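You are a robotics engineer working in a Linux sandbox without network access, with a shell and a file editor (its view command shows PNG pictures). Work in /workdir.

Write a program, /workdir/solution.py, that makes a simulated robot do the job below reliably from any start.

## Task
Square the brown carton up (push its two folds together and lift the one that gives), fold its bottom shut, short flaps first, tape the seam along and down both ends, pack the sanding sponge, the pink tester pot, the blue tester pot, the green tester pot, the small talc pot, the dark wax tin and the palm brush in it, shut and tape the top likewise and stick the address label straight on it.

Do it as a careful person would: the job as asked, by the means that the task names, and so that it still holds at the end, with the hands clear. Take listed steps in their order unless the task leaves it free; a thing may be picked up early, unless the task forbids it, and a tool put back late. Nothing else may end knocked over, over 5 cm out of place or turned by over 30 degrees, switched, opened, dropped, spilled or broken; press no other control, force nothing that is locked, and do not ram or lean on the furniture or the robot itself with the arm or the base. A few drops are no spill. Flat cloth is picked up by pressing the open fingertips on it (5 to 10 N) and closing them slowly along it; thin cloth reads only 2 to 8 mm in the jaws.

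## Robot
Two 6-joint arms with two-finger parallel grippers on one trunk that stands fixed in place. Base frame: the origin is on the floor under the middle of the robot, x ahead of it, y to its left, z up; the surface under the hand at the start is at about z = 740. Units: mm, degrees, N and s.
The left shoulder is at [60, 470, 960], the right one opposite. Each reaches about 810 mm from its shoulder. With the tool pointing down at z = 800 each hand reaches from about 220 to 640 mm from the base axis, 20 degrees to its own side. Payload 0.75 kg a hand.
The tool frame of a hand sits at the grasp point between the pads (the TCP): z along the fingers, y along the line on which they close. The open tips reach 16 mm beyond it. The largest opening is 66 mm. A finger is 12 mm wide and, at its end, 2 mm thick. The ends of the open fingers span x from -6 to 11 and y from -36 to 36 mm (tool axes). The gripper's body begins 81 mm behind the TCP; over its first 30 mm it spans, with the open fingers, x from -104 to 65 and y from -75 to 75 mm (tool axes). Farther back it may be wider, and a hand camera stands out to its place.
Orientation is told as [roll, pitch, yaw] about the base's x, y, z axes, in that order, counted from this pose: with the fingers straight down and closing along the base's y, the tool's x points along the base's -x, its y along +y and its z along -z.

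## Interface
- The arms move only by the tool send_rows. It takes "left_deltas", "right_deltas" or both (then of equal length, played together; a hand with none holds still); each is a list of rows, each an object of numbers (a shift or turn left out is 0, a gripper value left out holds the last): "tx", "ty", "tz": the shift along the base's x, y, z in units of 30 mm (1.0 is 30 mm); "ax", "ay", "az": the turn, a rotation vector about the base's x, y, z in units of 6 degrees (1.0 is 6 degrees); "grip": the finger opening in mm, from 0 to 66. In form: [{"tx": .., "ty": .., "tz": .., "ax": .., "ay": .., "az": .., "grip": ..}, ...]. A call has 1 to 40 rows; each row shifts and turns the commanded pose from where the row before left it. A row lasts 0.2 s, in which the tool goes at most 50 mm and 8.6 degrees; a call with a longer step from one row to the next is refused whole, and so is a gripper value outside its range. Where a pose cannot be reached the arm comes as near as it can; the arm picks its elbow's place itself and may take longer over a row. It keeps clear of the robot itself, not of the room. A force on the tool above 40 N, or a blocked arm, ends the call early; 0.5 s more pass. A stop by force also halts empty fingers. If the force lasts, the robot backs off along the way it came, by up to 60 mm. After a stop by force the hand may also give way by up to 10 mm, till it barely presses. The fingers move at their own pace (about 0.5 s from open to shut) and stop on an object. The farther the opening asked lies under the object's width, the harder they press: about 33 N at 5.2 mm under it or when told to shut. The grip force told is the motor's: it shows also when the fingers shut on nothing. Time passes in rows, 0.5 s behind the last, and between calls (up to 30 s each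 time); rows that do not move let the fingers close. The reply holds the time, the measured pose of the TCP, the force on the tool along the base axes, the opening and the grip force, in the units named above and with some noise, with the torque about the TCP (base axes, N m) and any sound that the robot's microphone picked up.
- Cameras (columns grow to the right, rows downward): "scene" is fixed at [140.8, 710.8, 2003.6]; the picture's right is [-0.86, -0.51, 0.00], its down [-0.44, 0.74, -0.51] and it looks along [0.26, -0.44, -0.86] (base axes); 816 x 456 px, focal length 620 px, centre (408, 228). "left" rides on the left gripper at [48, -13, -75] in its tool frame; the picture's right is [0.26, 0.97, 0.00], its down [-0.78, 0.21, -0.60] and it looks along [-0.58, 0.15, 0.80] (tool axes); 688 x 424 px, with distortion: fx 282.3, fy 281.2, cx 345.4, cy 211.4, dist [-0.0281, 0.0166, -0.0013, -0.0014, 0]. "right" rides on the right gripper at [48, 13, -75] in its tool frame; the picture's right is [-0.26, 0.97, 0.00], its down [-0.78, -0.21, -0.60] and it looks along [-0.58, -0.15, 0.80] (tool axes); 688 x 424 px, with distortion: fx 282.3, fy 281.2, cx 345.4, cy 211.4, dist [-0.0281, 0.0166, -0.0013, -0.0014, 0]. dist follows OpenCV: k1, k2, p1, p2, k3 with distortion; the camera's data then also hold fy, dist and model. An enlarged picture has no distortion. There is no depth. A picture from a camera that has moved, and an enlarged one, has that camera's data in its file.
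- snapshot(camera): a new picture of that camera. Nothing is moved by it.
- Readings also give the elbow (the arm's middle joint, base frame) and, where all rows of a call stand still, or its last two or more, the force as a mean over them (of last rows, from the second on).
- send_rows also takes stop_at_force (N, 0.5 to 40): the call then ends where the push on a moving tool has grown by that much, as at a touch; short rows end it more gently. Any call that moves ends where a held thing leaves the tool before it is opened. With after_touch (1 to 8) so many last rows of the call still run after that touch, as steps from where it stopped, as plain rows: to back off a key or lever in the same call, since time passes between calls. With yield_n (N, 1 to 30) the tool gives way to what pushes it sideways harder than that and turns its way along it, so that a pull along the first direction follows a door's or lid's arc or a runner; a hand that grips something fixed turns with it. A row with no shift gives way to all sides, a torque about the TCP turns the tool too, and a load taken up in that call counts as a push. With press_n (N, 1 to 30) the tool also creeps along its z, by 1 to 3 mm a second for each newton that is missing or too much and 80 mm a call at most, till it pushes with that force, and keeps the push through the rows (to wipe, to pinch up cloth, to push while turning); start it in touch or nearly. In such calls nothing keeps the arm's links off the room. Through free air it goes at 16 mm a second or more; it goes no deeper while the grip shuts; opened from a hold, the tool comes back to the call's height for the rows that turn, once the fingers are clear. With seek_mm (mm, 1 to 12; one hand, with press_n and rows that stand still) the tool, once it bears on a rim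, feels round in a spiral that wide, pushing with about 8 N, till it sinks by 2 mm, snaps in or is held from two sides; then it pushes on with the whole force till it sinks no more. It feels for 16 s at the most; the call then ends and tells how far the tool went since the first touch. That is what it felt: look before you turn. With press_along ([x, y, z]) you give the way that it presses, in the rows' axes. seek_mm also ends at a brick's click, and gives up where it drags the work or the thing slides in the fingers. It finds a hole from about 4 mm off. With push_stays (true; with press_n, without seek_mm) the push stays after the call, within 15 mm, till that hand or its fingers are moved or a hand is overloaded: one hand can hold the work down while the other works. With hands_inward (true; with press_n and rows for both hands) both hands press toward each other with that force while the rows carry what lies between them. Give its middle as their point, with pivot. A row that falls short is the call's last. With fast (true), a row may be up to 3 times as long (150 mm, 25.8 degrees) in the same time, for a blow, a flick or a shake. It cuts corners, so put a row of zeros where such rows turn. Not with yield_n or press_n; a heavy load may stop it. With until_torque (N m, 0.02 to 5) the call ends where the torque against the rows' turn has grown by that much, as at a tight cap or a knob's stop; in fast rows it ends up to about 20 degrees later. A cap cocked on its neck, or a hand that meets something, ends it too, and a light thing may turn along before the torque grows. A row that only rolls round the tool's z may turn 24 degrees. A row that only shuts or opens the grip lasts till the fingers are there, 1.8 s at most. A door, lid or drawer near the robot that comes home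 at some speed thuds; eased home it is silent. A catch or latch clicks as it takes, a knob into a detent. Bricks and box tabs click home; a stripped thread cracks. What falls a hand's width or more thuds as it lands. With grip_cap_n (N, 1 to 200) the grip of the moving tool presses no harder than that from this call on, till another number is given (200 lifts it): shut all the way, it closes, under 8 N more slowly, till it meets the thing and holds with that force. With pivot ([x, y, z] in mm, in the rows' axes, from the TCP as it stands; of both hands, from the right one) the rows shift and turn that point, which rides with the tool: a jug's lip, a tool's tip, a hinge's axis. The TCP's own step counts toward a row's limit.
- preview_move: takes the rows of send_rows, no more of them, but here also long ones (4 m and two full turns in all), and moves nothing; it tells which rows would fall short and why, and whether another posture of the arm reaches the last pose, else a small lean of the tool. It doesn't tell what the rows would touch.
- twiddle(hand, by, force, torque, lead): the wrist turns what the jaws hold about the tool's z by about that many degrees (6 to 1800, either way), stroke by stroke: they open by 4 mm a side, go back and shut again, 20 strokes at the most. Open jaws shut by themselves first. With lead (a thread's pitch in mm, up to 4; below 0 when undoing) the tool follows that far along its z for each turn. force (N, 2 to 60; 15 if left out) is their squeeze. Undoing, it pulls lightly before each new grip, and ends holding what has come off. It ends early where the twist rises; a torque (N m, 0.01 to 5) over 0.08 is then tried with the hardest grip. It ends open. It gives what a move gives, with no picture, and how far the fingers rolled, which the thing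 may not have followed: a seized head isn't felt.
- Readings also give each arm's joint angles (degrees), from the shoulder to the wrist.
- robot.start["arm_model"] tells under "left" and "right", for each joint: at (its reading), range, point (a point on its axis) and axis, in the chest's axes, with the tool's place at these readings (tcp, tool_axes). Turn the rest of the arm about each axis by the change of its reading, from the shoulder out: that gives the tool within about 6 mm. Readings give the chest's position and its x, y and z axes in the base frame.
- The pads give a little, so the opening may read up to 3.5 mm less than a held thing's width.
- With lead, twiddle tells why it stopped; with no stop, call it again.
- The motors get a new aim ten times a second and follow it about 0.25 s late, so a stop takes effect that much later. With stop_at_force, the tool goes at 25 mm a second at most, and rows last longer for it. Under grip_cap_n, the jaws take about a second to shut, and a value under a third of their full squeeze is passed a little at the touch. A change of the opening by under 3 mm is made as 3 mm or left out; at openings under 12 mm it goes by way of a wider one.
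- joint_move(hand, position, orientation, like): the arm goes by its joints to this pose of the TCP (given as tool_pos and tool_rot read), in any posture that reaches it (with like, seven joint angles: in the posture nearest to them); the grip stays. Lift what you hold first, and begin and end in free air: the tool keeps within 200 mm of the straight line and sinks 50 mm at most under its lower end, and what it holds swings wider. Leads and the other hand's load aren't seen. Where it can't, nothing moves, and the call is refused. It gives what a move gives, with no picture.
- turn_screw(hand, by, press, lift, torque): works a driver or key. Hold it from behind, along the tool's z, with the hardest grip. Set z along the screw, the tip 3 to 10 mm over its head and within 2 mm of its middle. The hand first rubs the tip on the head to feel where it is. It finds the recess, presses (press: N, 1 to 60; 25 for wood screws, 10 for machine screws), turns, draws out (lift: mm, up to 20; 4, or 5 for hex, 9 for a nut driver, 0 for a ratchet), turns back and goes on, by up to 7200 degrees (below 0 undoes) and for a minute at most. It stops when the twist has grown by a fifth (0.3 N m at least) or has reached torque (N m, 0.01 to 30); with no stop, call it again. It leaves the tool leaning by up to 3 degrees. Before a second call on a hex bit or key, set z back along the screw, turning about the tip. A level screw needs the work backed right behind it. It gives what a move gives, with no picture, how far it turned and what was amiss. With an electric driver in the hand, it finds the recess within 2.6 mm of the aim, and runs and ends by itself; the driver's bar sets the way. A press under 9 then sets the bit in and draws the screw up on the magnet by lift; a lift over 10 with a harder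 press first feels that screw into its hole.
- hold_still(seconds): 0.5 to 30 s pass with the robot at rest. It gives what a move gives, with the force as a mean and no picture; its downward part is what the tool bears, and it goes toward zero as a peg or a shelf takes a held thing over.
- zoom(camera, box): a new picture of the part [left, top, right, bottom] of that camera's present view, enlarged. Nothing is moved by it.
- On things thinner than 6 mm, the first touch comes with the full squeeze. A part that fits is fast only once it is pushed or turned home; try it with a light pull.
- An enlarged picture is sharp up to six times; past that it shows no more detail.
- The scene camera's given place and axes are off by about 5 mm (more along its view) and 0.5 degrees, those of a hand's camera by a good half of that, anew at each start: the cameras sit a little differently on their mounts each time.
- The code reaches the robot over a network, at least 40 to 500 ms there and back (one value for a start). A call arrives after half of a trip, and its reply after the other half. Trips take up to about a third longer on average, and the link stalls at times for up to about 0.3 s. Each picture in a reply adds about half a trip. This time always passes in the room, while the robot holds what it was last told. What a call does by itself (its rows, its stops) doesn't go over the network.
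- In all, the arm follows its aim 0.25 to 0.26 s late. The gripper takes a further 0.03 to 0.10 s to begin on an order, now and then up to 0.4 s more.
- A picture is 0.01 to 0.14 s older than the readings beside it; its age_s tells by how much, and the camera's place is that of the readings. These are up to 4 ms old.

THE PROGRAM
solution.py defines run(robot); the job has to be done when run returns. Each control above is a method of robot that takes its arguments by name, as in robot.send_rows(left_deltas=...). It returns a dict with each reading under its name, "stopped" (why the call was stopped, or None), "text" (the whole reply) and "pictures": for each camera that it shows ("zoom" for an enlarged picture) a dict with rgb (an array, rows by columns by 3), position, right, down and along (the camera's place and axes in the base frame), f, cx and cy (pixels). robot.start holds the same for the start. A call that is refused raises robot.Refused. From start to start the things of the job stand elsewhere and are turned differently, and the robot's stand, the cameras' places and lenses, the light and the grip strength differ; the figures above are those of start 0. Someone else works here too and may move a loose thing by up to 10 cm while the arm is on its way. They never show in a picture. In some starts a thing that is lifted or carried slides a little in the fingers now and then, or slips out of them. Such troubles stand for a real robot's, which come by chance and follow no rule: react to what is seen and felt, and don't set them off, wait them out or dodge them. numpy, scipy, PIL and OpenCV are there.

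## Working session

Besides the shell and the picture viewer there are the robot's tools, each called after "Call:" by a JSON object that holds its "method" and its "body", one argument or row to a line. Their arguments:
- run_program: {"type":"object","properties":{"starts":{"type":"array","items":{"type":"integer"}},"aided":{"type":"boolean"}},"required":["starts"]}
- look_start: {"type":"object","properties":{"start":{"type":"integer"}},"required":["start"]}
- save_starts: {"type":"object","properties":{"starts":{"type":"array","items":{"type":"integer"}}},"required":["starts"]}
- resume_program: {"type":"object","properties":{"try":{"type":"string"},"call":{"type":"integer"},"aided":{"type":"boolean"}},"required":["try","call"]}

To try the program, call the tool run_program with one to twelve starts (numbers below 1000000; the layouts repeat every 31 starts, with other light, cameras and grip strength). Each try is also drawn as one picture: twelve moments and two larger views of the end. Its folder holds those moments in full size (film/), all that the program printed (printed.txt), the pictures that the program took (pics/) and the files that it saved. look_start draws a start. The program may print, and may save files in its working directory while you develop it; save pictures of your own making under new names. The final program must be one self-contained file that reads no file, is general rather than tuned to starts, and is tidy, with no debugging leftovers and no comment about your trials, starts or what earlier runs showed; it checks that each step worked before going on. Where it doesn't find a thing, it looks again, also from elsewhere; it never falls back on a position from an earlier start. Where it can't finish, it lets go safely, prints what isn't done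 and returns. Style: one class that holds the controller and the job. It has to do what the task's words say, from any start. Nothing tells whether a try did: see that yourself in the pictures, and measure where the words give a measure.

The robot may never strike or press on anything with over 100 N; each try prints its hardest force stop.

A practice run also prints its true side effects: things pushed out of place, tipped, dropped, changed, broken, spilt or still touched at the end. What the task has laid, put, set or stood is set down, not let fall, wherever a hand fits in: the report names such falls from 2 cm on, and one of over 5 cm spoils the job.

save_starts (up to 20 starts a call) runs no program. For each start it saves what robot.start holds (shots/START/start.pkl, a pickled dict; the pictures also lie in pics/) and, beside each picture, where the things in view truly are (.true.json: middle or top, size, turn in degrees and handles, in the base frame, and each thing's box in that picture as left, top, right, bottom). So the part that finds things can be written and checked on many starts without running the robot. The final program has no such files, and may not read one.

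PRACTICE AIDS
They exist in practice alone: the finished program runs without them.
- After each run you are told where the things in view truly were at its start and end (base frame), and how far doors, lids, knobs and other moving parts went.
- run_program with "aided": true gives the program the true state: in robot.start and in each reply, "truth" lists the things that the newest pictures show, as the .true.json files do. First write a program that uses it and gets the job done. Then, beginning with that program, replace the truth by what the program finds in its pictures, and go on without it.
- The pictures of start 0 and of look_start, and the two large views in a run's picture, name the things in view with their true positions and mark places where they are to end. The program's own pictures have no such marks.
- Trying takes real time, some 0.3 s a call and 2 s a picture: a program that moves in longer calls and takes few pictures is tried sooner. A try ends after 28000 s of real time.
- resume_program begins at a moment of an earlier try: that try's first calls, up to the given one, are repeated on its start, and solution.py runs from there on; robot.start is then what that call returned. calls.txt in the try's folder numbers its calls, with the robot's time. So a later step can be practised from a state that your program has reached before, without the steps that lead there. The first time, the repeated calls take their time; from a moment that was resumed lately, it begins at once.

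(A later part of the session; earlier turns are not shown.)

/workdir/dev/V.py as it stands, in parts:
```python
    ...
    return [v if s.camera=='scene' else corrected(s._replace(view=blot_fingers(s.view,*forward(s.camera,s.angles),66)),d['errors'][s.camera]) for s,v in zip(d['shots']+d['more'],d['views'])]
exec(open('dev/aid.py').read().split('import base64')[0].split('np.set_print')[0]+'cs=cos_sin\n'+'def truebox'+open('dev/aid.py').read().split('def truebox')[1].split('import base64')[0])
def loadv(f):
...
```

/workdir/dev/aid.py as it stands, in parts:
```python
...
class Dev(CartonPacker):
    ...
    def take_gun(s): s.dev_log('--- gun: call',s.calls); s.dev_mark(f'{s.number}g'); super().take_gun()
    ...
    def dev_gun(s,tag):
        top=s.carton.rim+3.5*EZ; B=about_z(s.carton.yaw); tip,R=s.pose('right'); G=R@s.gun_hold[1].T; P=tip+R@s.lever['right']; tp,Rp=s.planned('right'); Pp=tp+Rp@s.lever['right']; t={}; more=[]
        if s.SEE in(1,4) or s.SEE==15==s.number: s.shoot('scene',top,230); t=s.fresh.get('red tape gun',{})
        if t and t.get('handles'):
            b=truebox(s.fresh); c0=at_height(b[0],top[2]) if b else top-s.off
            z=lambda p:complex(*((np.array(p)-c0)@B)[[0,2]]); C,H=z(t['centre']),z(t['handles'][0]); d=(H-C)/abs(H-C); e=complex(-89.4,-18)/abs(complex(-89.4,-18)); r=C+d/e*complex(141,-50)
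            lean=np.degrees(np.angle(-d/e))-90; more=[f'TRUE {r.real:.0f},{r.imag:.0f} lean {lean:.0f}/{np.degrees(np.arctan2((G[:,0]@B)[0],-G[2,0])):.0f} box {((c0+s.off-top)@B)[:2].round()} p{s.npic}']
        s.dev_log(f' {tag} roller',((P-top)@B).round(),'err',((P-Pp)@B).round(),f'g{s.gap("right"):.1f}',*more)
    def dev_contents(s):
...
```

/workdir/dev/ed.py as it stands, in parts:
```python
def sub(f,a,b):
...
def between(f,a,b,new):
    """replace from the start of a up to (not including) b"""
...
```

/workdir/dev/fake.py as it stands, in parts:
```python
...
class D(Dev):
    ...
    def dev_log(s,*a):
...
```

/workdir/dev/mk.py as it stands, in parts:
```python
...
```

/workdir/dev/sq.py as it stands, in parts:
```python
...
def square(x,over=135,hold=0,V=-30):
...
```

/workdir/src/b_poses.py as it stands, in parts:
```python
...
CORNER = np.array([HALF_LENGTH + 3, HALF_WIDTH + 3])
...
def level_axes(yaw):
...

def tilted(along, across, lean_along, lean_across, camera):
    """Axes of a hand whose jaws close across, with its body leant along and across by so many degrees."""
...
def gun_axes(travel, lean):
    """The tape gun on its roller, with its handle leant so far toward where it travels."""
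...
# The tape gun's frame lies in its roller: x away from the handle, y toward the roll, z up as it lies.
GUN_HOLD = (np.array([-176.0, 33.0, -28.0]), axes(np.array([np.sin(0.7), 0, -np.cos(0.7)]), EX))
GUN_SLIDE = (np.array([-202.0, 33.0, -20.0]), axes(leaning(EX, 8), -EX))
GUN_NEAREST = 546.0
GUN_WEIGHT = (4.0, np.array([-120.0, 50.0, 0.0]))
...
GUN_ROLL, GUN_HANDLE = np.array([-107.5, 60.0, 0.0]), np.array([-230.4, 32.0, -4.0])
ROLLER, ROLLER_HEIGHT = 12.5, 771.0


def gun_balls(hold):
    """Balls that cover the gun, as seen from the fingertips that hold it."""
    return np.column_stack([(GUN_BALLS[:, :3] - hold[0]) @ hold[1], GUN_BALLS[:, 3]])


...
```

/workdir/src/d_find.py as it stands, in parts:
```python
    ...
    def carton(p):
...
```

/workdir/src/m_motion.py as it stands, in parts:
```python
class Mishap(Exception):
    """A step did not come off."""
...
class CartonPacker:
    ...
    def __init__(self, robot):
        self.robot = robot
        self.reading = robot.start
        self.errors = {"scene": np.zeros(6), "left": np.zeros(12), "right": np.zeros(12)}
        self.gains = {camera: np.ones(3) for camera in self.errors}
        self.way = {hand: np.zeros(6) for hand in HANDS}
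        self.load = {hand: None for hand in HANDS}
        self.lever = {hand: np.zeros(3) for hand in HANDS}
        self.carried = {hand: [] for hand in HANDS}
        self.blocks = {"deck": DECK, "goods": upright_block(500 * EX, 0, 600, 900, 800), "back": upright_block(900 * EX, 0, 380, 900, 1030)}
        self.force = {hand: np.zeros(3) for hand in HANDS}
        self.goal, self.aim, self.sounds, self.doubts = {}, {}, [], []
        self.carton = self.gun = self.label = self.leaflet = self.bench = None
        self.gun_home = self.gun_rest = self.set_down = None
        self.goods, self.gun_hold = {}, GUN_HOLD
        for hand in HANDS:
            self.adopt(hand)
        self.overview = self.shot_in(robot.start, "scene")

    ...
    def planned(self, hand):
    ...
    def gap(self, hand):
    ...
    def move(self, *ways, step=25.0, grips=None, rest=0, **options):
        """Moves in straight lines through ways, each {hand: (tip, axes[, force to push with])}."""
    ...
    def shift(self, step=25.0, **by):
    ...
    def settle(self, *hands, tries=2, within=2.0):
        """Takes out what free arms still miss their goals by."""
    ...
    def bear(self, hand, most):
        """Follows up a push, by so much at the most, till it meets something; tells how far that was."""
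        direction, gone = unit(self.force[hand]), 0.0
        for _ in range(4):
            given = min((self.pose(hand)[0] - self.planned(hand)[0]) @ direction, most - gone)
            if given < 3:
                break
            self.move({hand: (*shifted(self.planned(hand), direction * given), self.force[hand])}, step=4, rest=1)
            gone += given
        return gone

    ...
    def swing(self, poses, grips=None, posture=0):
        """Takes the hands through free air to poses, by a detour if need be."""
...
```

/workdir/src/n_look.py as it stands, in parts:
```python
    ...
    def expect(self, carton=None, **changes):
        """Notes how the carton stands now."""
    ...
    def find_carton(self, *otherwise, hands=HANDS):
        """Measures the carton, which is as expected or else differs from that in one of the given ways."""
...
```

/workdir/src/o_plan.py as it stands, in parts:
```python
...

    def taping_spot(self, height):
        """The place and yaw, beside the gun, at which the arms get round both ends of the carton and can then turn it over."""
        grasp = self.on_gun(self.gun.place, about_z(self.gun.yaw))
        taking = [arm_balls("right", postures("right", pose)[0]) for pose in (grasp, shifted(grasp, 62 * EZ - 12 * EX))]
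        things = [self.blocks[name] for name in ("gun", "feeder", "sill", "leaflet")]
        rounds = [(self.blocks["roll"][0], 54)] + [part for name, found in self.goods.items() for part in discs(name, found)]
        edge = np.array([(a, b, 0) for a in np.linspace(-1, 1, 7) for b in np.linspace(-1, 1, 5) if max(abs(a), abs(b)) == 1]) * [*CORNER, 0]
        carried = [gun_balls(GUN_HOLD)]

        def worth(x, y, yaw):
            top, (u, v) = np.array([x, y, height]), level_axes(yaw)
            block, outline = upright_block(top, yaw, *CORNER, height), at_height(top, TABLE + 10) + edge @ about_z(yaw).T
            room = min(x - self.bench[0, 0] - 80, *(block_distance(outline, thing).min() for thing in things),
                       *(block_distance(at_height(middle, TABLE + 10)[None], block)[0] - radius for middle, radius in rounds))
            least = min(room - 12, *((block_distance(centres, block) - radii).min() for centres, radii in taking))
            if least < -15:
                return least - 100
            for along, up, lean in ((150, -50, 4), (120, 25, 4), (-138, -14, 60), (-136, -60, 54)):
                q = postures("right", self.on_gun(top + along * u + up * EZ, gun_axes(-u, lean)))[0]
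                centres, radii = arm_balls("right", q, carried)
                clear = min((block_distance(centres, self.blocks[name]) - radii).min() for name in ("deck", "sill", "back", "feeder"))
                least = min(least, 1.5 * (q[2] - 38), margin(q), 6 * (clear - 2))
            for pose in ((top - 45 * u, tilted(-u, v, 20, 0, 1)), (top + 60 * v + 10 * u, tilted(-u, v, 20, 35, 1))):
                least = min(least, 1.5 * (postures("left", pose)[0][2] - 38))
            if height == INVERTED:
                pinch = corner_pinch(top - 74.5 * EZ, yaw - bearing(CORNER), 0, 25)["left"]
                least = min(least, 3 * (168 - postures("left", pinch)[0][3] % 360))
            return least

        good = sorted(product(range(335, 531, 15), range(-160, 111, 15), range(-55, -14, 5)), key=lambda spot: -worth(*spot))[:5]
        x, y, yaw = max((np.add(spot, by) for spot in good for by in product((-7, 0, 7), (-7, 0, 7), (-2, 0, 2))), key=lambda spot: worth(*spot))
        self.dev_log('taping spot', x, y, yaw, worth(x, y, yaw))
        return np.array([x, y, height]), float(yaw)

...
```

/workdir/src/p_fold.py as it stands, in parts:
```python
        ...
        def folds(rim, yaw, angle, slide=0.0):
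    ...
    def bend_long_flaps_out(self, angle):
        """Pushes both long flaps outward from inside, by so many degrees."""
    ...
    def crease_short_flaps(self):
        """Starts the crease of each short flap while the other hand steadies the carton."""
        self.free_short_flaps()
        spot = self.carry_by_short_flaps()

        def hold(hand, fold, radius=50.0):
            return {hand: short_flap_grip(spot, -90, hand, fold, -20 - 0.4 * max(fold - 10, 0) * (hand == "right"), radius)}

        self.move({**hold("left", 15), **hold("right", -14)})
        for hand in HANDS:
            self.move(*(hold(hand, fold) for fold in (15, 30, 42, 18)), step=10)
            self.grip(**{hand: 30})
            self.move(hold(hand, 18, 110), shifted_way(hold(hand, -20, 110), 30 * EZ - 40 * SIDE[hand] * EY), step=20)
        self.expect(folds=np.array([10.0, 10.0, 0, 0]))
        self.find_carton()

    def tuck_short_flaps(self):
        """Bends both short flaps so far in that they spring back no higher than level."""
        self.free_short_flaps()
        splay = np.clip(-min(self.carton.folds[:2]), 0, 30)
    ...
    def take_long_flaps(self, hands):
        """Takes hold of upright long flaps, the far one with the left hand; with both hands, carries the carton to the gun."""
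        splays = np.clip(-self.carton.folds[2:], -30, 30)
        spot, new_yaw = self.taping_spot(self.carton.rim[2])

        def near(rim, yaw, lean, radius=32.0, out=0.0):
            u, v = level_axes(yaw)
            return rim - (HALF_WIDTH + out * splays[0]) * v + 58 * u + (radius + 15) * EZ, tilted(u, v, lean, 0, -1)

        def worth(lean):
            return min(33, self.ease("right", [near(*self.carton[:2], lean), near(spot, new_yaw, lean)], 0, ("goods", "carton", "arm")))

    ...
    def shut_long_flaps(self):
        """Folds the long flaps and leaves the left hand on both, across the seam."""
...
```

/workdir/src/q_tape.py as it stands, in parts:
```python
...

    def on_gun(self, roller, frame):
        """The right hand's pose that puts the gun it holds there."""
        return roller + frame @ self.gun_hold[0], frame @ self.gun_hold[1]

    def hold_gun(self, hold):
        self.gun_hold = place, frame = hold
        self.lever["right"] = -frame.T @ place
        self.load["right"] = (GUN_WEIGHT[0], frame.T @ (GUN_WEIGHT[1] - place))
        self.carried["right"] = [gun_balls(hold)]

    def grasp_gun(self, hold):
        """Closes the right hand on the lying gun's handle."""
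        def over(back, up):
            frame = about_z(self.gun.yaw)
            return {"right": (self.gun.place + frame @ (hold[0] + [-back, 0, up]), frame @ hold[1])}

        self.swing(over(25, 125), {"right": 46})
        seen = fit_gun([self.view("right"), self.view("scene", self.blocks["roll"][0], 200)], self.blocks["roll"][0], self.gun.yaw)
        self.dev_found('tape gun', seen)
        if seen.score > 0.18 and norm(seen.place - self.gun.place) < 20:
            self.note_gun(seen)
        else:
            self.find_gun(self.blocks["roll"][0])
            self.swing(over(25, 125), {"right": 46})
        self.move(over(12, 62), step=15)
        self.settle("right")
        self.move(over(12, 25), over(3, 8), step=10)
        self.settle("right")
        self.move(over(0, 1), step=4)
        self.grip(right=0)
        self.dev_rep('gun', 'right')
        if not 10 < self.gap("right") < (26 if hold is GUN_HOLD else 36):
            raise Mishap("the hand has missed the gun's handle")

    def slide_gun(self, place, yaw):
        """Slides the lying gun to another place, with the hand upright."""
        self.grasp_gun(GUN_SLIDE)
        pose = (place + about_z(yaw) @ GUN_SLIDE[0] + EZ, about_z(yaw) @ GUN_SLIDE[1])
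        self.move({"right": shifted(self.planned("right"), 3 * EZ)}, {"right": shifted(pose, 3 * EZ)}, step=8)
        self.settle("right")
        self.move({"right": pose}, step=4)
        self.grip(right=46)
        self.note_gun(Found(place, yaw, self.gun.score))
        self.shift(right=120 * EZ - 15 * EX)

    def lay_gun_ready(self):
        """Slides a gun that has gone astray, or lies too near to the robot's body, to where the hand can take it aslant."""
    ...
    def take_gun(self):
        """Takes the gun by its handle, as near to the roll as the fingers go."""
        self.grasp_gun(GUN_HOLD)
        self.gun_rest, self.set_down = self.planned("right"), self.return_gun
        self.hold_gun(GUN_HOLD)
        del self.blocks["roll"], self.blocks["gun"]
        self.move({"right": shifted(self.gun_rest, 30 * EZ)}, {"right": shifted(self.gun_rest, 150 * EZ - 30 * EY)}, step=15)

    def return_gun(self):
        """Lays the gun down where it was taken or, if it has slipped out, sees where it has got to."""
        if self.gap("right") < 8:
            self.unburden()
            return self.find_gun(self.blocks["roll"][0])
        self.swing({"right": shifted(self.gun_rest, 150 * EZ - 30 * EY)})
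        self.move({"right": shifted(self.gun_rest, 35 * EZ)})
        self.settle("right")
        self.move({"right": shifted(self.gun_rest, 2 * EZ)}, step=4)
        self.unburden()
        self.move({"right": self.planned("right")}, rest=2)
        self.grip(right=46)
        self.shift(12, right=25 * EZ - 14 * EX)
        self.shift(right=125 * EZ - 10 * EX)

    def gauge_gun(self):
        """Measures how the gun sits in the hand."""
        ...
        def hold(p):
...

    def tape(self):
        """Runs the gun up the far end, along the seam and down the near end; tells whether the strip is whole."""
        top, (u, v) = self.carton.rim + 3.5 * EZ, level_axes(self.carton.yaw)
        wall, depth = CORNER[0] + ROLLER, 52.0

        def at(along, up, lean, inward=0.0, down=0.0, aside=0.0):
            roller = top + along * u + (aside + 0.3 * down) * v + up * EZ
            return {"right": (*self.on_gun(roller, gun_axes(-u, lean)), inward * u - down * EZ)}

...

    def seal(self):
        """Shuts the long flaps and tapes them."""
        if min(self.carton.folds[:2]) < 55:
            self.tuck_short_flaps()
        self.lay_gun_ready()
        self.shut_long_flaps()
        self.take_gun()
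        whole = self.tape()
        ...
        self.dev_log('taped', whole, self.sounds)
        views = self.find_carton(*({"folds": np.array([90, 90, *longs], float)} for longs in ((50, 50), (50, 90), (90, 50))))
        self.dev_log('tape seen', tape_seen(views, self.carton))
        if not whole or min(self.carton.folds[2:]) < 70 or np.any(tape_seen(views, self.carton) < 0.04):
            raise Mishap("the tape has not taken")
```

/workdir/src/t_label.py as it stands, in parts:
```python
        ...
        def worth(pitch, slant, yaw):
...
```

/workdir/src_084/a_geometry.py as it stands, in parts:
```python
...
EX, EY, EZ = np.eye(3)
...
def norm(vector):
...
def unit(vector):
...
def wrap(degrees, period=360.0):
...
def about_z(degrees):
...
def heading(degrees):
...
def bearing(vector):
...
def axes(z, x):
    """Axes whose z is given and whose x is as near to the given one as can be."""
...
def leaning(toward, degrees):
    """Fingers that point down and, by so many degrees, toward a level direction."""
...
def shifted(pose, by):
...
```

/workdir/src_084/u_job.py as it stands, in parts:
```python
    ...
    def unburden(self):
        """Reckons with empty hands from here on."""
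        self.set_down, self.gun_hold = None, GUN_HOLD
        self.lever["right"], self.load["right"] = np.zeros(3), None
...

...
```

```bash
cd /workdir; cp -r src src_085; cat dev/ed.py; cat > tmp/e.py <<'E'
exec(open('dev/ed.py').read())
# poses
sub('b','''GUN_HOLD = (np.array([-176.0, 33.0, -28.0]), axes(np.array([np.sin(0.7), 0, -np.cos(0.7)]), EX))
''','')
sub('b','GUN_NEAREST = 546.0','GUN_NEAREST = 549.0')
sub('b','''def gun_balls(hold):''','''def gun_grip(slant):
    """The hand's pose in the gun's frame, as near to the roll as the fingers go and at this slant to the handle."""
    return np.array([-176.0, 33.0, -28.0]), axes(leaning(EX, slant), EX)


def on_gun(roller, frame, hold):
    """The pose of a hand that has this hold on a gun that is there."""
    return roller + frame @ hold[0], frame @ hold[1]


def gun_balls(hold):''')
# motion
sub('m','self.gun_home = self.gun_rest = self.set_down = None\n        self.goods, self.gun_hold = {}, GUN_HOLD','self.gun_home = self.gun_rest = self.gun_hold = self.set_down = None\n        self.goods, self.gun_slant, self.taped = {}, 40, False')
sub('m','''        direction, gone = unit(self.force[hand]), 0.0
''','''        direction, gone = self.force[hand] / max(norm(self.force[hand]), 1), 0.0
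''')
sub('u','self.set_down, self.gun_hold = None, GUN_HOLD','self.set_down = self.gun_hold = None')
# plan
sub('o','''    def taping_spot(self, height):
        """The place and yaw, beside the gun, at which the arms get round both ends of the carton and can then turn it over."""
        grasp = self.on_gun(self.gun.place, about_z(self.gun.yaw))
''','''    def plan_taping(self, height):
        """Chooses the most slanting grip on the gun that leaves the arm its reach; gives the carton's place and yaw for it."""
        for self.gun_slant in (40, 34, 28):
            worth, *spot = self.taping_spot(height)
            if worth > 10:
                break
        return spot

    def taping_spot(self, height):
        """The place and yaw beside the gun, with their worth, at which the arms best get round the carton and can then turn it over."""
        grasp, drooped = on_gun(self.gun.place, about_z(self.gun.yaw), gun_grip(self.gun_slant)), gun_grip(self.gun_slant + 3)
''')
sub('o','carried = [gun_balls(GUN_HOLD)]','carried = [gun_balls(drooped)]')
sub('o','self.on_gun(top + along * u + up * EZ, gun_axes(-u, lean)))[0]','on_gun(top + along * u + up * EZ, gun_axes(-u, lean), drooped))[0]')
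sub('o','''        self.dev_log('taping spot', x, y, yaw, worth(x, y, yaw))
        return np.array([x, y, height]), float(yaw)''','''        self.dev_log('taping spot', self.gun_slant, x, y, yaw, worth(x, y, yaw))
        return worth(x, y, yaw), np.array([x, y, height]), float(yaw)''')
sub('p','self.taping_spot(self.carton.rim[2])','self.plan_taping(self.carton.rim[2])')
sub('p','''        self.expect(folds=np.array([10.0, 10.0, 0, 0]))
        self.find_carton()
''','''        self.expect(folds=np.array([10.0, 10.0, 0, 0]))
        self.find_carton()
        if min(self.carton.folds[:2]) < 5:
            self.bend_long_flaps_out(40)
            raise Mishap("a short flap has caught on a long one")
''')
# tape
between('q','    def on_gun(self','    def hold_gun','')
sub('q','''    def grasp_gun(self, hold):
        """Closes the right hand on the lying gun's handle."""
        def over(back, up):
            frame = about_z(self.gun.yaw)
            return {"right": (self.gun.place + frame @ (hold[0] + [-back, 0, up]), frame @ hold[1])}
''','''    def grasp_gun(self, hold, widest):
        """Closes the right hand on the lying gun's handle."""
        def over(back, up):
            return {"right": on_gun(self.gun.place - back * heading(self.gun.yaw) + up * EZ, about_z(self.gun.yaw), hold)}
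''')
sub('q','(26 if hold is GUN_HOLD else 36)','widest')
sub('q','''        self.grasp_gun(GUN_SLIDE)
        pose = (place + about_z(yaw) @ GUN_SLIDE[0] + EZ, about_z(yaw) @ GUN_SLIDE[1])
''','''        self.grasp_gun(GUN_SLIDE, 36)
        pose = on_gun(place + EZ, about_z(yaw), GUN_SLIDE)
''')
sub('q','''        """Takes the gun by its handle, as near to the roll as the fingers go."""
        self.grasp_gun(GUN_HOLD)
''','''        self.grasp_gun(gun_grip(self.gun_slant), 26)
''')
sub('q','self.hold_gun(GUN_HOLD)','self.hold_gun(gun_grip(self.gun_slant))')
sub('q','''        self.shift(12, right=25 * EZ - 14 * EX)
        self.shift(right=125 * EZ - 10 * EX)
''','''        self.shift(12, right=30 * EZ - 6 * EX)
        self.shift(right=120 * EZ)
''')
between('q','    def tape(self):','    def seal(self)','''    def gun_at(self, along, up, lean, inward=0.0, down=0.0, aside=0.0, twist=0.0):
        """The way that puts the roller there, from the middle of the carton's top, pushing along the seam and down."""
        u, v = level_axes(self.carton.yaw)
        roller = self.carton.rim + along * u + (aside + 0.3 * down) * v + (up + 3.5) * EZ
        tip, tool = on_gun(roller, gun_axes(-u, lean), self.gun_hold)
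        return {"right": (tip, tool @ about_z(-twist), inward * u - down * EZ)}

    def tape_far_end(self):
        """Starts the strip on the far end and draws it up over the edge; tells whether it has taken there."""
        at, depth = self.gun_at, 52.0
        self.swing(at(END_WALL + 36, 20, 14, aside=-60))
        self.move(at(END_WALL + 28, -40, 10))
        self.settle("right")
        self.gauge_gun()
        self.move(at(END_WALL + 15, -depth, 6), step=6)
        self.settle("right")
        self.move(at(END_WALL, -depth, 4), at(END_WALL, -depth, 4, -7), step=5, rest=2)
        face = END_WALL - self.bear("right", 16)
        landing = (END_WALL + face) / 2 - 27
        self.dev_gun('press')
        self.move(at(face, -36, 4, -7), step=5)
        self.sounds.clear()
        self.move(at(face, -12, 4, -7), at(face, 0, 4, -5), at(face, 12, 4, -2), at(face - 3, 24, 4), at(landing, 27, 4), step=5)
        self.settle("right")
        taken = "rip" in self.sounds
        self.dev_gun('above')
        self.move(at(landing, 18, 4, 0, 2), at(landing - 2, ROLLER, 4, -1, 8), step=4, rest=1)
        self.move(at(landing - 10, ROLLER, 5, -1, 16), at(50, ROLLER, 10, -1, 16), step=8, rest=2)
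        self.dev_gun('50')
        return taken

    def tape_seam(self, raised):
        """Moves the left hand out of the gun's way and runs the gun along the seam and off the near edge."""
        u, v = level_axes(self.carton.yaw)
        steady = (self.carton.rim + 3.5 * EZ + 60 * v + 10 * u, tilted(-u, v, 20, 35, 1))
        self.move({"left": self.planned("left")})
        self.shift(left=25 * EZ)
        self.move({"left": shifted(steady, 20 * EZ - 30 * u)}, grips={"left": 0})
        self.move({"left": shifted(steady, 20 * EZ)}, {"left": steady}, {"left": (*steady, -22 * EZ)}, step=6, rest=2)
        at, up = self.gun_at, ROLLER + raised
        self.move(at(0, up, 20, -1, 13), at(-95, up, 48, -1, 12), step=8, rest=2)
        self.move(at(-115, up, 51, -1, 13), at(-130, up, 52, 0, 13), at(-END_WALL - 10, up, 53, 0, 13), step=4, rest=1)

    def tape_near_end(self, raised):
        """Runs the gun down the near end and cuts the strip; tells whether it has taken there.

        The gun turns in the fingers as it meets the wall, which shows in their gap; the wrist twists ahead to keep it square.
        """
        at, face, twist, high, low = self.gun_at, -END_WALL - 3, 0.0, raised - 12, raised - 56
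        for _ in range(2):
            self.move(at(face - 6, high, 60, twist=twist), step=4)
            self.settle("right", tries=1)
            self.dev_gun('ready')
            free, twist = self.gap("right"), twist + 7
            for face in face + 4 * np.arange(5):
                self.move(at(face, high, 60, 4, twist=twist), step=4, rest=1)
                if self.gap("right") > free + 0.7:
                    break
            self.dev_gun(f'push {face + END_WALL}')
            heard, twist = len(self.sounds), twist + 6
            self.move(at(face, (high + low) / 2, 58, 4, twist=twist - 3), at(face, low, 55, 4, twist=twist), step=4, rest=1)
            low -= np.clip((self.pose("right")[0] - self.planned("right")[0])[2], 0, 12)
            self.move(at(face, low, 55, 5, twist=twist + 1), step=4, rest=1)
            self.dev_gun('down')
            taken = "rip" in self.sounds[heard:] and "snap" not in self.sounds
            if taken or "snap" in self.sounds:
                break
            self.move(at(face - 6, low, 55, twist=twist), step=4)
        self.move(at(face, low, 55, 4, twist=twist), step=4)
        self.move(*(at(face - out, low, lean, 4, twist=twist) for out, lean in ((0, 46), (3, 36), (8, 27))), step=5, rest=2)
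        self.move(at(-END_WALL - 35, low + 10, 36, twist=twist / 2), step=8)
        self.move(at(-END_WALL - 35, 45, 25), step=12)
        self.dev_gun('off')
        return taken and self.sounds[-1] == "snap"

    def tape(self):
        """Runs the gun up the far end, along the seam and down the near end; tells whether the strip sounded whole."""
        begun = self.tape_far_end()
        tip, tool = self.pose("right")
        raised = np.clip((tip + tool @ self.lever["right"] - self.carton.rim)[2] - ROLLER, 0, 12)
        self.tape_seam(raised)
        ended = self.tape_near_end(raised)
        self.move({"left": self.planned("left")})
        self.shift(left=90 * EZ + 120 * EY)
        self.move(self.gun_at(-60, 60, 10, aside=-60), step=15)
        return begun and ended and self.sounds.count("rip") >= 6

''')
between('q','        if min(self.carton.folds[:2]) < 55:\n            self.tuck','        views = self.find_carton(*','''        if not self.taped:
            if min(self.carton.folds[:2]) < 55:
                self.tuck_short_flaps()
            self.lay_gun_ready()
            self.shut_long_flaps()
            self.take_gun()
            self.taped = self.tape()
            self.return_gun()
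        self.dev_log('taped', self.taped, self.sounds)
''')
sub('q','''        if not whole or min''','''        whole, self.taped = self.taped, False
        if not whole or min''')
sub('b','ROLLER, ROLLER_HEIGHT = 12.5, 771.0','ROLLER, ROLLER_HEIGHT = 12.5, 771.0\nEND_WALL = CORNER[0] + ROLLER')
s=open('dev/aid.py').read()
s=s.replace("box {((c0+s.off-top)@B)[:2].round()} p{s.npic}']","yt {wrap(t[\"yaw\"]-(bearing(b[1][:,0]) if b else s.carton.yaw),180):.0f},{t[\"tilt\"]-90} box {((c0+s.off-top)@B)[:2].round()} p{s.npic}']")
s=s.replace("""f'g{s.gap("right"):.1f}',*more)""","""f'g{s.gap("right"):.1f}/{s.reading["right_gripper_force"]:.0f}',*more)""")
open('dev/aid.py','w').write(s)
E
python3 tmp/e.py; grep -n "GUN_HOLD\|self.on_gun" src/*.py dev/*.py tmp/plan.py; tail -22 src/q_tape.py; cat dev/dryall.sh; cat dev/fake.py | head -60
```

```text
def sub(f,a,b):
    f='src/'+[k for k in __import__('os').listdir('src') if k.startswith(f+'_')][0] if len(f)==1 else f
    s=open(f).read(); assert s.count(a)==1,(f,s.count(a),a); open(f,'w').write(s.replace(a,b))
def between(f,a,b,new):
    """replace from the start of a up to (not including) b"""
    f='src/'+[k for k in __import__('os').listdir('src') if k.startswith(f+'_')][0] if len(f)==1 else f
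    s=open(f).read(); assert s.count(a)==1,(f,s.count(a),a); i=s.index(a); j=s.index(b,i) if b else len(s); open(f,'w').write(s[:i]+new+s[j:])
tmp/plan.py:10:        T=truth(S); s.goal={h:postures(h,(np.array([280.0,-SIDE[h]*620,1090.0]),axes(leaning(EX,15),-EX)))[0] for h in HANDS}; s.carried={h:[] for h in HANDS}; s.gun_hold=GUN_HOLD
        ended = self.tape_near_end(raised)
        self.move({"left": self.planned("left")})
        self.shift(left=90 * EZ + 120 * EY)
        self.move(self.gun_at(-60, 60, 10, aside=-60), step=15)
        return begun and ended and self.sounds.count("rip") >= 6

    def seal(self):
        """Shuts the long flaps and tapes them."""
        if not self.taped:
            if min(self.carton.folds[:2]) < 55:
                self.tuck_short_flaps()
            self.lay_gun_ready()
            self.shut_long_flaps()
            self.take_gun()
            self.taped = self.tape()
            self.return_gun()
        self.dev_log('taped', self.taped, self.sounds)
        views = self.find_carton(*({"folds": np.array([90, 90, *longs], float)} for longs in ((50, 50), (50, 90), (90, 50))))
        self.dev_log('tape seen', tape_seen(views, self.carton))
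        whole, self.taped = self.taped, False
        if not whole or min(self.carton.folds[2:]) < 70 or np.any(tape_seen(views, self.carton) < 0.04):
            raise Mishap("the tape has not taken")
#!/bin/bash
[ -z "$NORUN" ] && echo "$@" | tr ' ' '\n' | xargs -P 2 -I{} sh -c 'python3 dev/fake.py {} > tmp/dry{}.txt 2>&1'
for s in "$@"; do echo "#$s $(sed 's/[0-9.]* [0-9]* [a-z ]*; //g' tmp/dry$s.txt | grep -v "reloc\|'stand'\|taped\|tape seen\|tilt\|label seen" | sed -e 's/\[.persist., .persist.,//; s/\(\.[0-9]\)[0-9]*/\1/g; s/taping spot/ts/; s/label plan/lp/; s/  */ /g; s/calls.*//' | tr '\n' '|' | cut -c1-400)"; done
"""dry run with a kinematic robot and perfect 'vision': catches code errors, limits, route problems, and counts sim time"""
import sys,os; sys.path.insert(0,'dev'); S=int(sys.argv[1]); import pickle
start=pickle.load(open(f'shots/{S}/start.pkl','rb')); ns={}; sys.argv=['x']; exec(open('tmp/plan.py').read().split("if __name__")[0],ns); p0=ns['P'](S)
src=open('solution.py').read(); os.makedirs('tmp/fake',exist_ok=True); os.chdir('tmp/fake'); G={}; exec(src,G); globals().update(G)
class Fake:
    Refused=KeyboardInterrupt
    def __init__(s):
        s.q={h:np.delete(start[h+'_joint angles'],2) for h in HANDS}; s.cmd={h:forward(h,s.q[h]+SAG) for h in HANDS}; s.g=dict.fromkeys(HANDS,66); s.t=0; s.start={**s.r(),'pictures':start['pictures']}
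    def r(s,st=None):
        d=dict(text='heard: rip, rip, rip',time_s=round(s.t,1),stopped=st)
        for h in HANDS:
            q=s.q[h]; p,R=forward(h,q); d[h+'_tool_pos']=p-R[:,2]*16; d[h+'_tool_rot']=Rotation.from_matrix(R@DOWN).as_euler('xyz',degrees=True); d[h+'_joint angles']=np.insert(q,2,0); d[h+'_finger_gap']=s.g[h]; d[h+'_contact_force']=[0,0,0]
        return d
    def send_rows(s,**k):
        for h in HANDS:
            assert len(k.get(h+'_deltas',[]))<=40
            for r in k.get(h+'_deltas',[]):
                assert norm([r[a] for a in('tx','ty','tz')])*30<=50 and norm([r[a] for a in('ax','ay','az')])*6<=8.6 and 0<=r.get('grip',0)<=66
                p,R=s.cmd[h]; R2=turn([6*r.get(a,0) for a in('ax','ay','az')])@R; p=p-R[:,2]*16+np.array([30*r.get(a,0) for a in('tx','ty','tz')])+R2[:,2]*16; s.cmd[h]=(p,R2); s.q[h]=inverse(h,s.cmd[h],s.q[h]+SAG)-SAG
                if 'grip' in r:
                    import inspect; names=[f.function for f in inspect.stack(0)]; s.g[h]=max(45 if 'pick' in names else 18 if 'grasp_gun' in names else 3,r['grip'])
        s.t+=.8+.2*len(k.get('left_deltas') or k.get('right_deltas')); r=s.r()
        import inspect
        if any(f.function=='tape' and 'whole' in f.frame.f_locals for f in inspect.stack(0)): r['text']='heard: snap'
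        return r
    def joint_move(s,**k): raise s.Refused()
    def hold_still(s,seconds): s.t+=seconds; return s.r()
    def snapshot(s,camera): s.t+=.3; return {**s.r(),'pictures':{camera:start['pictures'][camera]}}
    def zoom(s,camera,box): assert box[0]>=0 and box[2]<=816 and box[3]<=456; return {**s.r(),'pictures':{'zoom':start['pictures'][camera]}}
G['seek_carton']=lambda v,g,*a:Carton(*p0.carton) if X.carton is None else g
G['likeliest']=lambda *a:0; G['colour_gains']=lambda *a:np.ones(3)
G['fit_carton']=lambda v,g:(g,.5)
G['fit']=lambda st,g,sp,r=0:(st(np.array(g,float)),(np.array(g,float),np.full(30,.5)))[1]
G['tape_seen']=lambda *a:np.ones(3); G['spot_gun']=G['fit_gun']=lambda *a:X.gun or Found(*p0.gun); LAB=[0]
def sl(*a):
    if len(a)<4: return Found(*p0.label)
    LAB[0]+=1; return Found(a[1],a[3],LAB[0]-1.)
G['spot_label']=sl; G['spot_leaflet']=lambda *a:Found(*p0.leaflet)
G['spot_good']=lambda n,*a:Found(*X.goods.get(n,p0.goods.get(n,(np.array([400,500,783.]),0,1))))
class D(Dev):
    SEE=0; MAXFAIL=2
    def keep(s,*a,**k): pass
    def dev_mark(s,*a): pass
    def dev_calibration(s,*a): pass
    def dev_log(s,*a):
        if str(a[0]).startswith(('===','  !!','!!','tilt','relo','taping','label p','slant')): G['_print']('%4.0f'%s.reading['time_s'],*a) if not str(a[0]).startswith('===') else G['_print'](s.reading['time_s'],a[0][4:14],end='; ')
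    def pose(s,h): return s.planned(h)
X=D(Fake(),900); X.work(); G['_print']('END',X.reading['time_s'],'calls',X.calls,'pics',X.npic,'cpu',time.process_time())
```

```bash
cd /workdir; sed -i 's/s.gun_hold=GUN_HOLD/s.gun_hold=None; s.gun_slant=40/' tmp/plan.py; python3 - <<'E'
s=open('dev/fake.py').read()
s=s.replace("if any(f.function=='tape' and 'whole' in f.frame.f_locals for f in inspect.stack(0))","if any(f.function=='tape_near_end' and 'taken' in f.frame.f_locals for f in inspect.stack(0))")
s=s.replace("d[h+'_contact_force']=[0,0,0]","d[h+'_contact_force']=[0,0,0]; d[h+'_gripper_force']=0")
open('dev/fake.py','w').write(s)
E
python3 dev/mk.py see=4 fails=5 && time dev/dryall.sh 7 10 8 12
```

```text
#7  305 ts 40 357 35 -25 -1.3| 305 ts 34 365 50 -25 8.4| 305 ts 28 358 58 -25 20.8| 305 slant 0 17.7| 864 ts 40 417 35 -27 6.6| 864 ts 34 447 35 -30 12.3| 864 slant -10 22.6|1041 lp (25, -25, -30.0) 8.5|END 1172.3 |
#10  290 ts 40 387 -48 -30 31.6| 290 slant 20 33| 851 ts 40 440 -33 -30 27.4| 851 slant 20 33|1028 lp (25, -15, -30.0) 14.7|END 1163.6 |
#8  317 ts 40 373 5 -27 12.7| 317 slant 10 33| 888 ts 40 440 -3 -30 18.1| 888 slant 0 32.5|1066 lp (25, -20, -30.0) 11.2|END 1198.3 |
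#12  290 ts 40 387 -18 -30 21.1| 290 slant 20 33| 860 ts 40 433 5 -30 15.3| 860 slant 0 32.5|1040 lp (25, -20, -30.0) 8.9|END 1173.0 |
real	0m24.934s
user	0m46.386s
sys	0m0.984s
```

```bash
cd /workdir; python3 dev/mk.py see=4 fails=6 sec=2500
```

```text
(no output)
```

Call:
{"method": "run_program", "body": {
  "starts": [10,7,2,17,12,15,31,34,35,40,44,50],
  "aided": true
}}

```text
start 10: the program ran to its end; ended at 1524 s after 784 calls; force stops 0; side effects: none; picture: runs/086_start10/film.png
truly, at the start (base frame, mm): brown carton middle [386.0, 101.0, 742.0], turned -76.0 degrees; sanding sponge middle [550.0, 302.0, 752.0], turned 91.0 degrees; brown carton inside top [338.0, 89.0, 828.0], turned -76.0 degrees; pink tester pot middle [558.0, 407.0, 762.0], turned 1.0 degrees; blue tester pot middle [406.0, 293.0, 762.0], turned -178.0 degrees; green tester pot middle [495.0, 511.0, 762.0], turned 53.0 degrees; small talc pot middle [347.0, 362.0, 762.0], turned 91.0 degrees; dark wax tin middle [446.0, 429.0, 753.0], turned -108.0 degrees; palm brush middle [311.0, 274.0, 761.0], turned 16.0 degrees; address label middle [532.0, -421.0, 815.0], turned -84.0 degrees; brown carton front bottom flap middle [291.0, 77.0, 742.0], turned to 0.0 degrees (shut 90.0, open 0.0); brown carton left bottom flap middle [286.0, 112.0, 749.0], turned to 0.0 degrees (shut 90.0, open 0.0); brown carton back bottom flap middle [332.0, -88.0, 752.0], turned to 0.0 degrees (shut 90.0, open 0.0); brown carton left wall middle [378.0, 135.0, 749.0], turned to 2.0 degrees (shut 90.0, open 0.0); brown carton back wall middle [428.0, -64.0, 752.0], turned to 178.0 degrees (shut 90.0, open 0.0); cross rail middle [462.0, 574.0, 746.0], turned 0.0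 degrees
truly, at the end (base frame, mm): brown carton middle [487.0, 48.0, 797.0], turned -31.0 degrees; address label middle [442.0, -29.0, 855.0], turned -121.0 degrees; rose apron middle [355.0, 740.0, 766.0], turned -90.0 degrees; rose apron middle [425.0, 740.0, 766.0], turned -90.0 degrees; cross rail middle [462.0, 630.0, 746.0], turned 0.0 degrees; cross rail middle [462.0, 574.0, 746.0], turned 0.0 degrees; rose apron middle [495.0, 740.0, 766.0], turned -90.0 degrees; drying board middle [462.0, 740.0, 747.0], turned -90.0 degrees
truly, parts that move: brown carton front bottom flap turns from 90 (shut) to 0 (open) degrees: 0 at the start, -1.4 to 90.3 on the way, 90 at the end; brown carton left bottom flap turns from 90 (shut) to 0 (open) degrees: 0 at the start, -19.6 to 148.3 on the way, 89.7 at the end; brown carton back bottom flap turns from 90 (shut) to 0 (open) degrees: 0 at the start, -1.3 to 90.3 on the way, 90 at the end; brown carton left wall turns from 90 (shut) to 0 (open) degrees: 2 at the start, 2 to 135 on the way, 87.7 at the end; brown carton back wall turns from 90 (shut) to 0 (open) degrees: 178 at the start, 45 to 178 on the way, 92.3 at the end; brown carton left top flap turns from 90 (shut) to 0 (open) degrees: 0 at the start, -46.6 to 147.5 on the way, 90.6 at the end; brown carton back top flap turns from 90 (shut) to 0 (open) degrees: 0 at the start, -34.9 to 90.3 on the way, 90.2 at the end; brown carton right wall turns from 90 (shut) to 0 (open) degrees: 2 at the start, 2 to 135 on the way, 87.7 at the end
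Trouble: the tape has not taken
Trouble: the tape has not taken

start 7: the program ran to its end; ended at 656 s after 350 calls; force stops 11, the hardest at 40 N; side effects: none; picture: runs/086_start7/film.png
truly, at the start (base frame, mm): brown carton middle [371.0, 202.0, 742.0], turned -94.0 degrees; sanding sponge middle [535.0, 405.0, 752.0], turned -87.0 degrees; brown carton inside top [321.0, 205.0, 828.0], turned -94.0 degrees; pink tester pot middle [354.0, 465.0, 762.0], turned 104.0 degrees; blue tester pot middle [241.0, 502.0, 762.0], turned -40.0 degrees; green tester pot middle [378.0, 378.0, 762.0], turned 2.0 degrees; small talc pot middle [474.0, 561.0, 762.0], turned 125.0 degrees; dark wax tin middle [358.0, 582.0, 753.0], turned 3.0 degrees; palm brush middle [260.0, 388.0, 761.0], turned -84.0 degrees; address label middle [472.0, -310.0, 815.0], turned -90.0 degrees; brown carton back bottom flap middle [261.0, 39.0, 752.0], turned to 0.0 degrees (shut 90.0, open 0.0); brown carton back wall middle [360.0, 32.0, 752.0], turned to 178.0 degrees (shut 90.0, open 0.0); brown carton back top flap middle [458.0, 26.0, 752.0], turned to 0.0 degrees (shut 90.0, open 0.0); brown carton front bottom flap middle [272.0, 209.0, 742.0], turned to 0.0 degrees (shut 90.0, open 0.0); brown carton left bottom flap middle [279.0, 243.0, 749.0], turned to 0.0 degrees (shut 90.0, open 0.0); brown carton left wall middle [373.0, 237.0, 749.0], turned to 2.0 degrees (shut 90.0, open 0.0)
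truly, at the end (base frame, mm): brown carton middle [460.0, -41.0, 881.0], turned -12.0 degrees; sanding sponge middle [535.0, 405.0, 752.0], turned -87.0 degrees; brown carton inside top [478.0, 44.0, 931.0], turned -12.0 degrees; pink tester pot middle [354.0, 465.0, 762.0], turned 104.0 degrees; blue tester pot middle [241.0, 502.0, 762.0], turned -40.0 degrees; green tester pot middle [426.0, 446.0, 762.0], turned 32.0 degrees; small talc pot middle [474.0, 561.0, 762.0], turned 125.0 degrees; dark wax tin middle [358.0, 582.0, 753.0], turned 3.0 degrees; palm brush middle [260.0, 388.0, 761.0], turned -84.0 degrees; address label middle [472.0, -310.0, 815.0], turned -90.0 degrees; cross rail middle [412.0, 674.0, 746.0], turned 0.0 degrees; cross rail middle [412.0, 730.0, 746.0], turned 0.0 degrees; rose apron middle [305.0, 840.0, 766.0], turned -90.0 degrees; rose apron middle [375.0, 840.0, 766.0], turned -90.0 degrees; rose apron middle [445.0, 840.0, 766.0], turned -90.0 degrees; drying board middle [412.0, 840.0, 747.0], turned -90.0 degrees
truly, parts that move: brown carton back bottom flap turns from 90 (shut) to 0 (open) degrees: 0 at the start, -1.5 to 90.3 on the way, 90.3 at the end; brown carton back wall turns from 90 (shut) to 0 (open) degrees: 178 at the start, 45 to 178 on the way, 92.3 at the end; brown carton back top flap turns from 90 (shut) to 0 (open) degrees: 0 at the start, 0 to 2.2 on the way, 2 at the end; brown carton front bottom flap turns from 90 (shut) to 0 (open) degrees: 0 at the start, -1.5 to 90.4 on the way, 90.3 at the end; brown carton left bottom flap turns from 90 (shut) to 0 (open) degrees: 0 at the start, -17.8 to 151.4 on the way, 92.1 at the end; brown carton left wall turns from 90 (shut) to 0 (open) degrees: 2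 at the start, 2 to 135 on the way, 87.7 at the end; brown carton left top flap turns from 90 (shut) to 0 (open) degrees: 0 at the start, 0 to 1.4 on the way, 1.4 at the end; brown carton front top flap turns from 90 (shut) to 0 (open) degrees: 0 at the start, 0 to 0.1 on the way, 0 at the end
Trouble: an arm cannot get there
Trouble: the hand has missed the gun's handle
Trouble: an arm cannot get there
Trouble: the hand has missed the gun's handle
Trouble: an arm cannot get there
Not done: shut and tape the bottom; turn the carto

start 2: the program ran to its end; ended at 493 s after 260 calls; force stops 0; side effects: kit carton front bottom is still touched; picture: runs/086_start2/film.png
truly, at the start (base frame, mm): sanding sponge middle [457.0, 213.0, 752.0], turned -90.0 degrees; brown carton inside top [296.0, -11.0, 828.0], turned -78.0 degrees; pink tester pot middle [493.0, 315.0, 762.0], turned 3.0 degrees; blue tester pot middle [390.0, 388.0, 762.0], turned 19.0 degrees; green tester pot middle [321.0, 226.0, 762.0], turned -157.0 degrees; small talc pot middle [267.0, 342.0, 762.0], turned 26.0 degrees; dark wax tin middle [239.0, 204.0, 753.0], turned 149.0 degrees; palm brush middle [394.0, 311.0, 761.0], turned 150.0 degrees; address label middle [451.0, -512.0, 815.0], turned -91.0 degrees; brown carton left wall middle [337.0, 33.0, 749.0], turned to 2.0 degrees (shut 90.0, open 0.0); brown carton left top flap middle [430.0, 53.0, 749.0], turned to 0.0 degrees (shut 90.0, open 0.0); brown carton left bottom flap middle [244.0, 14.0, 749.0], turned to 0.0 degrees (shut 90.0, open 0.0); brown carton front top flap middle [441.0, 19.0, 742.0], turned to 0.0 degrees (shut 90.0, open 0.0); brown carton front bottom flap middle [247.0, -21.0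, 742.0], turned to 0.0 degrees (shut 90.0, open 0.0); cross rail middle [362.0, 474.0, 746.0], turned 0.0 degrees; brown carton back wall middle [379.0, -167.0, 752.0], turned to 178.0 degrees (shut 90.0, open 0.0)
truly, at the end (base frame, mm): brown carton middle [351.0, -642.0, 1013.0], turned -25.0 degrees; sanding sponge middle [473.0, 420.0, 759.0], turned -60.0 degrees; brown carton inside top [337.0, -553.0, 1056.0], turned -25.0 degrees; pink tester pot middle [493.0, 315.0, 762.0], turned 3.0 degrees; blue tester pot middle [390.0, 388.0, 762.0], turned 19.0 degrees; green tester pot middle [305.0, 237.0, 762.0], turned 176.0 degrees; small talc pot middle [267.0, 342.0, 762.0], turned 26.0 degrees; dark wax tin middle [239.0, 204.0, 753.0], turned 149.0 degrees; palm brush middle [394.0, 311.0, 761.0], turned 150.0 degrees; address label middle [451.0, -512.0, 815.0], turned -91.0 degrees; brown carton front bottom flap middle [274.0, -649.0, 1071.0], turned to -27.6 degrees (shut 90.0, open 0.0); brown carton right bottom flap middle [368.0, -578.0, 1167.0], turned to 0.6 degrees (shut 90.0, open 0.0); brown carton left bottom flap middle [222.0, -510.0, 983.0], turned to -2.6 degrees (shut 90.0, open 0.0); brown carton back bottom flap middle [310.0, -457.0, 1081.0], turned to -2.7 degrees (shut 90.0, open 0.0); brown carton right wall middle [440.0, -590.0, 1107.0], turned to 98.3 degrees (shut 90.0, open 0.0); brown carton left wall middle [295.0, -523.0, 923.0], turned to 98.3 degrees (shut 90.0, open 0.0)
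truly, parts that move: brown carton left wall turns from 90 (shut) to 0 (open) degrees: 2 at the start, 2 to 135 on the way, 98.3 at the end; brown carton left top flap turns from 90 (shut) to 0 (open) degrees: 0 at the start, 0 to 0 on the way, 0 at the end; brown carton left bottom flap turns from 90 (shut) to 0 (open) degrees: 0 at the start, -19 to 4.6 on the way, -2.6 at the end; brown carton front top flap turns from 90 (shut) to 0 (open) degrees: 0 at the start, 0 to 0 on the way, 0 at the end; brown carton front bottom flap turns from 90 (shut) to 0 (open) degrees: 0 at the start, -34.4 to 1.2 on the way, -27.6 at the end; brown carton back wall turns from 90 (shut) to 0 (open) degrees: 178 at the start, 45 to 178 on the way, 119.9 at the end; brown carton back bottom flap turns from 90 (shut) to 0 (open) degrees: 0 at the start, -24.3 to 44.4 on the way, -2.7 at the end; brown carton right bottom flap turns from 90 (shut) to 0 (open) degrees: -0 at the start, -12.9 to 7 on the way, 0.6 at the end
Trouble: the carton is not to be seen
Trouble: the carton is not to be seen
Trouble: the carton is not to be seen
Trouble: the carton is not to be seen
Trouble: the carton is not to be seen
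Not done: crease the bottom's short flaps; shut an

start 17: the program did not end by itself; ended at 1759 s after 828 calls; force stops 0; side effects: kit carton front top is still touched; kit gun is still touched; picture: runs/086_start17/film.png
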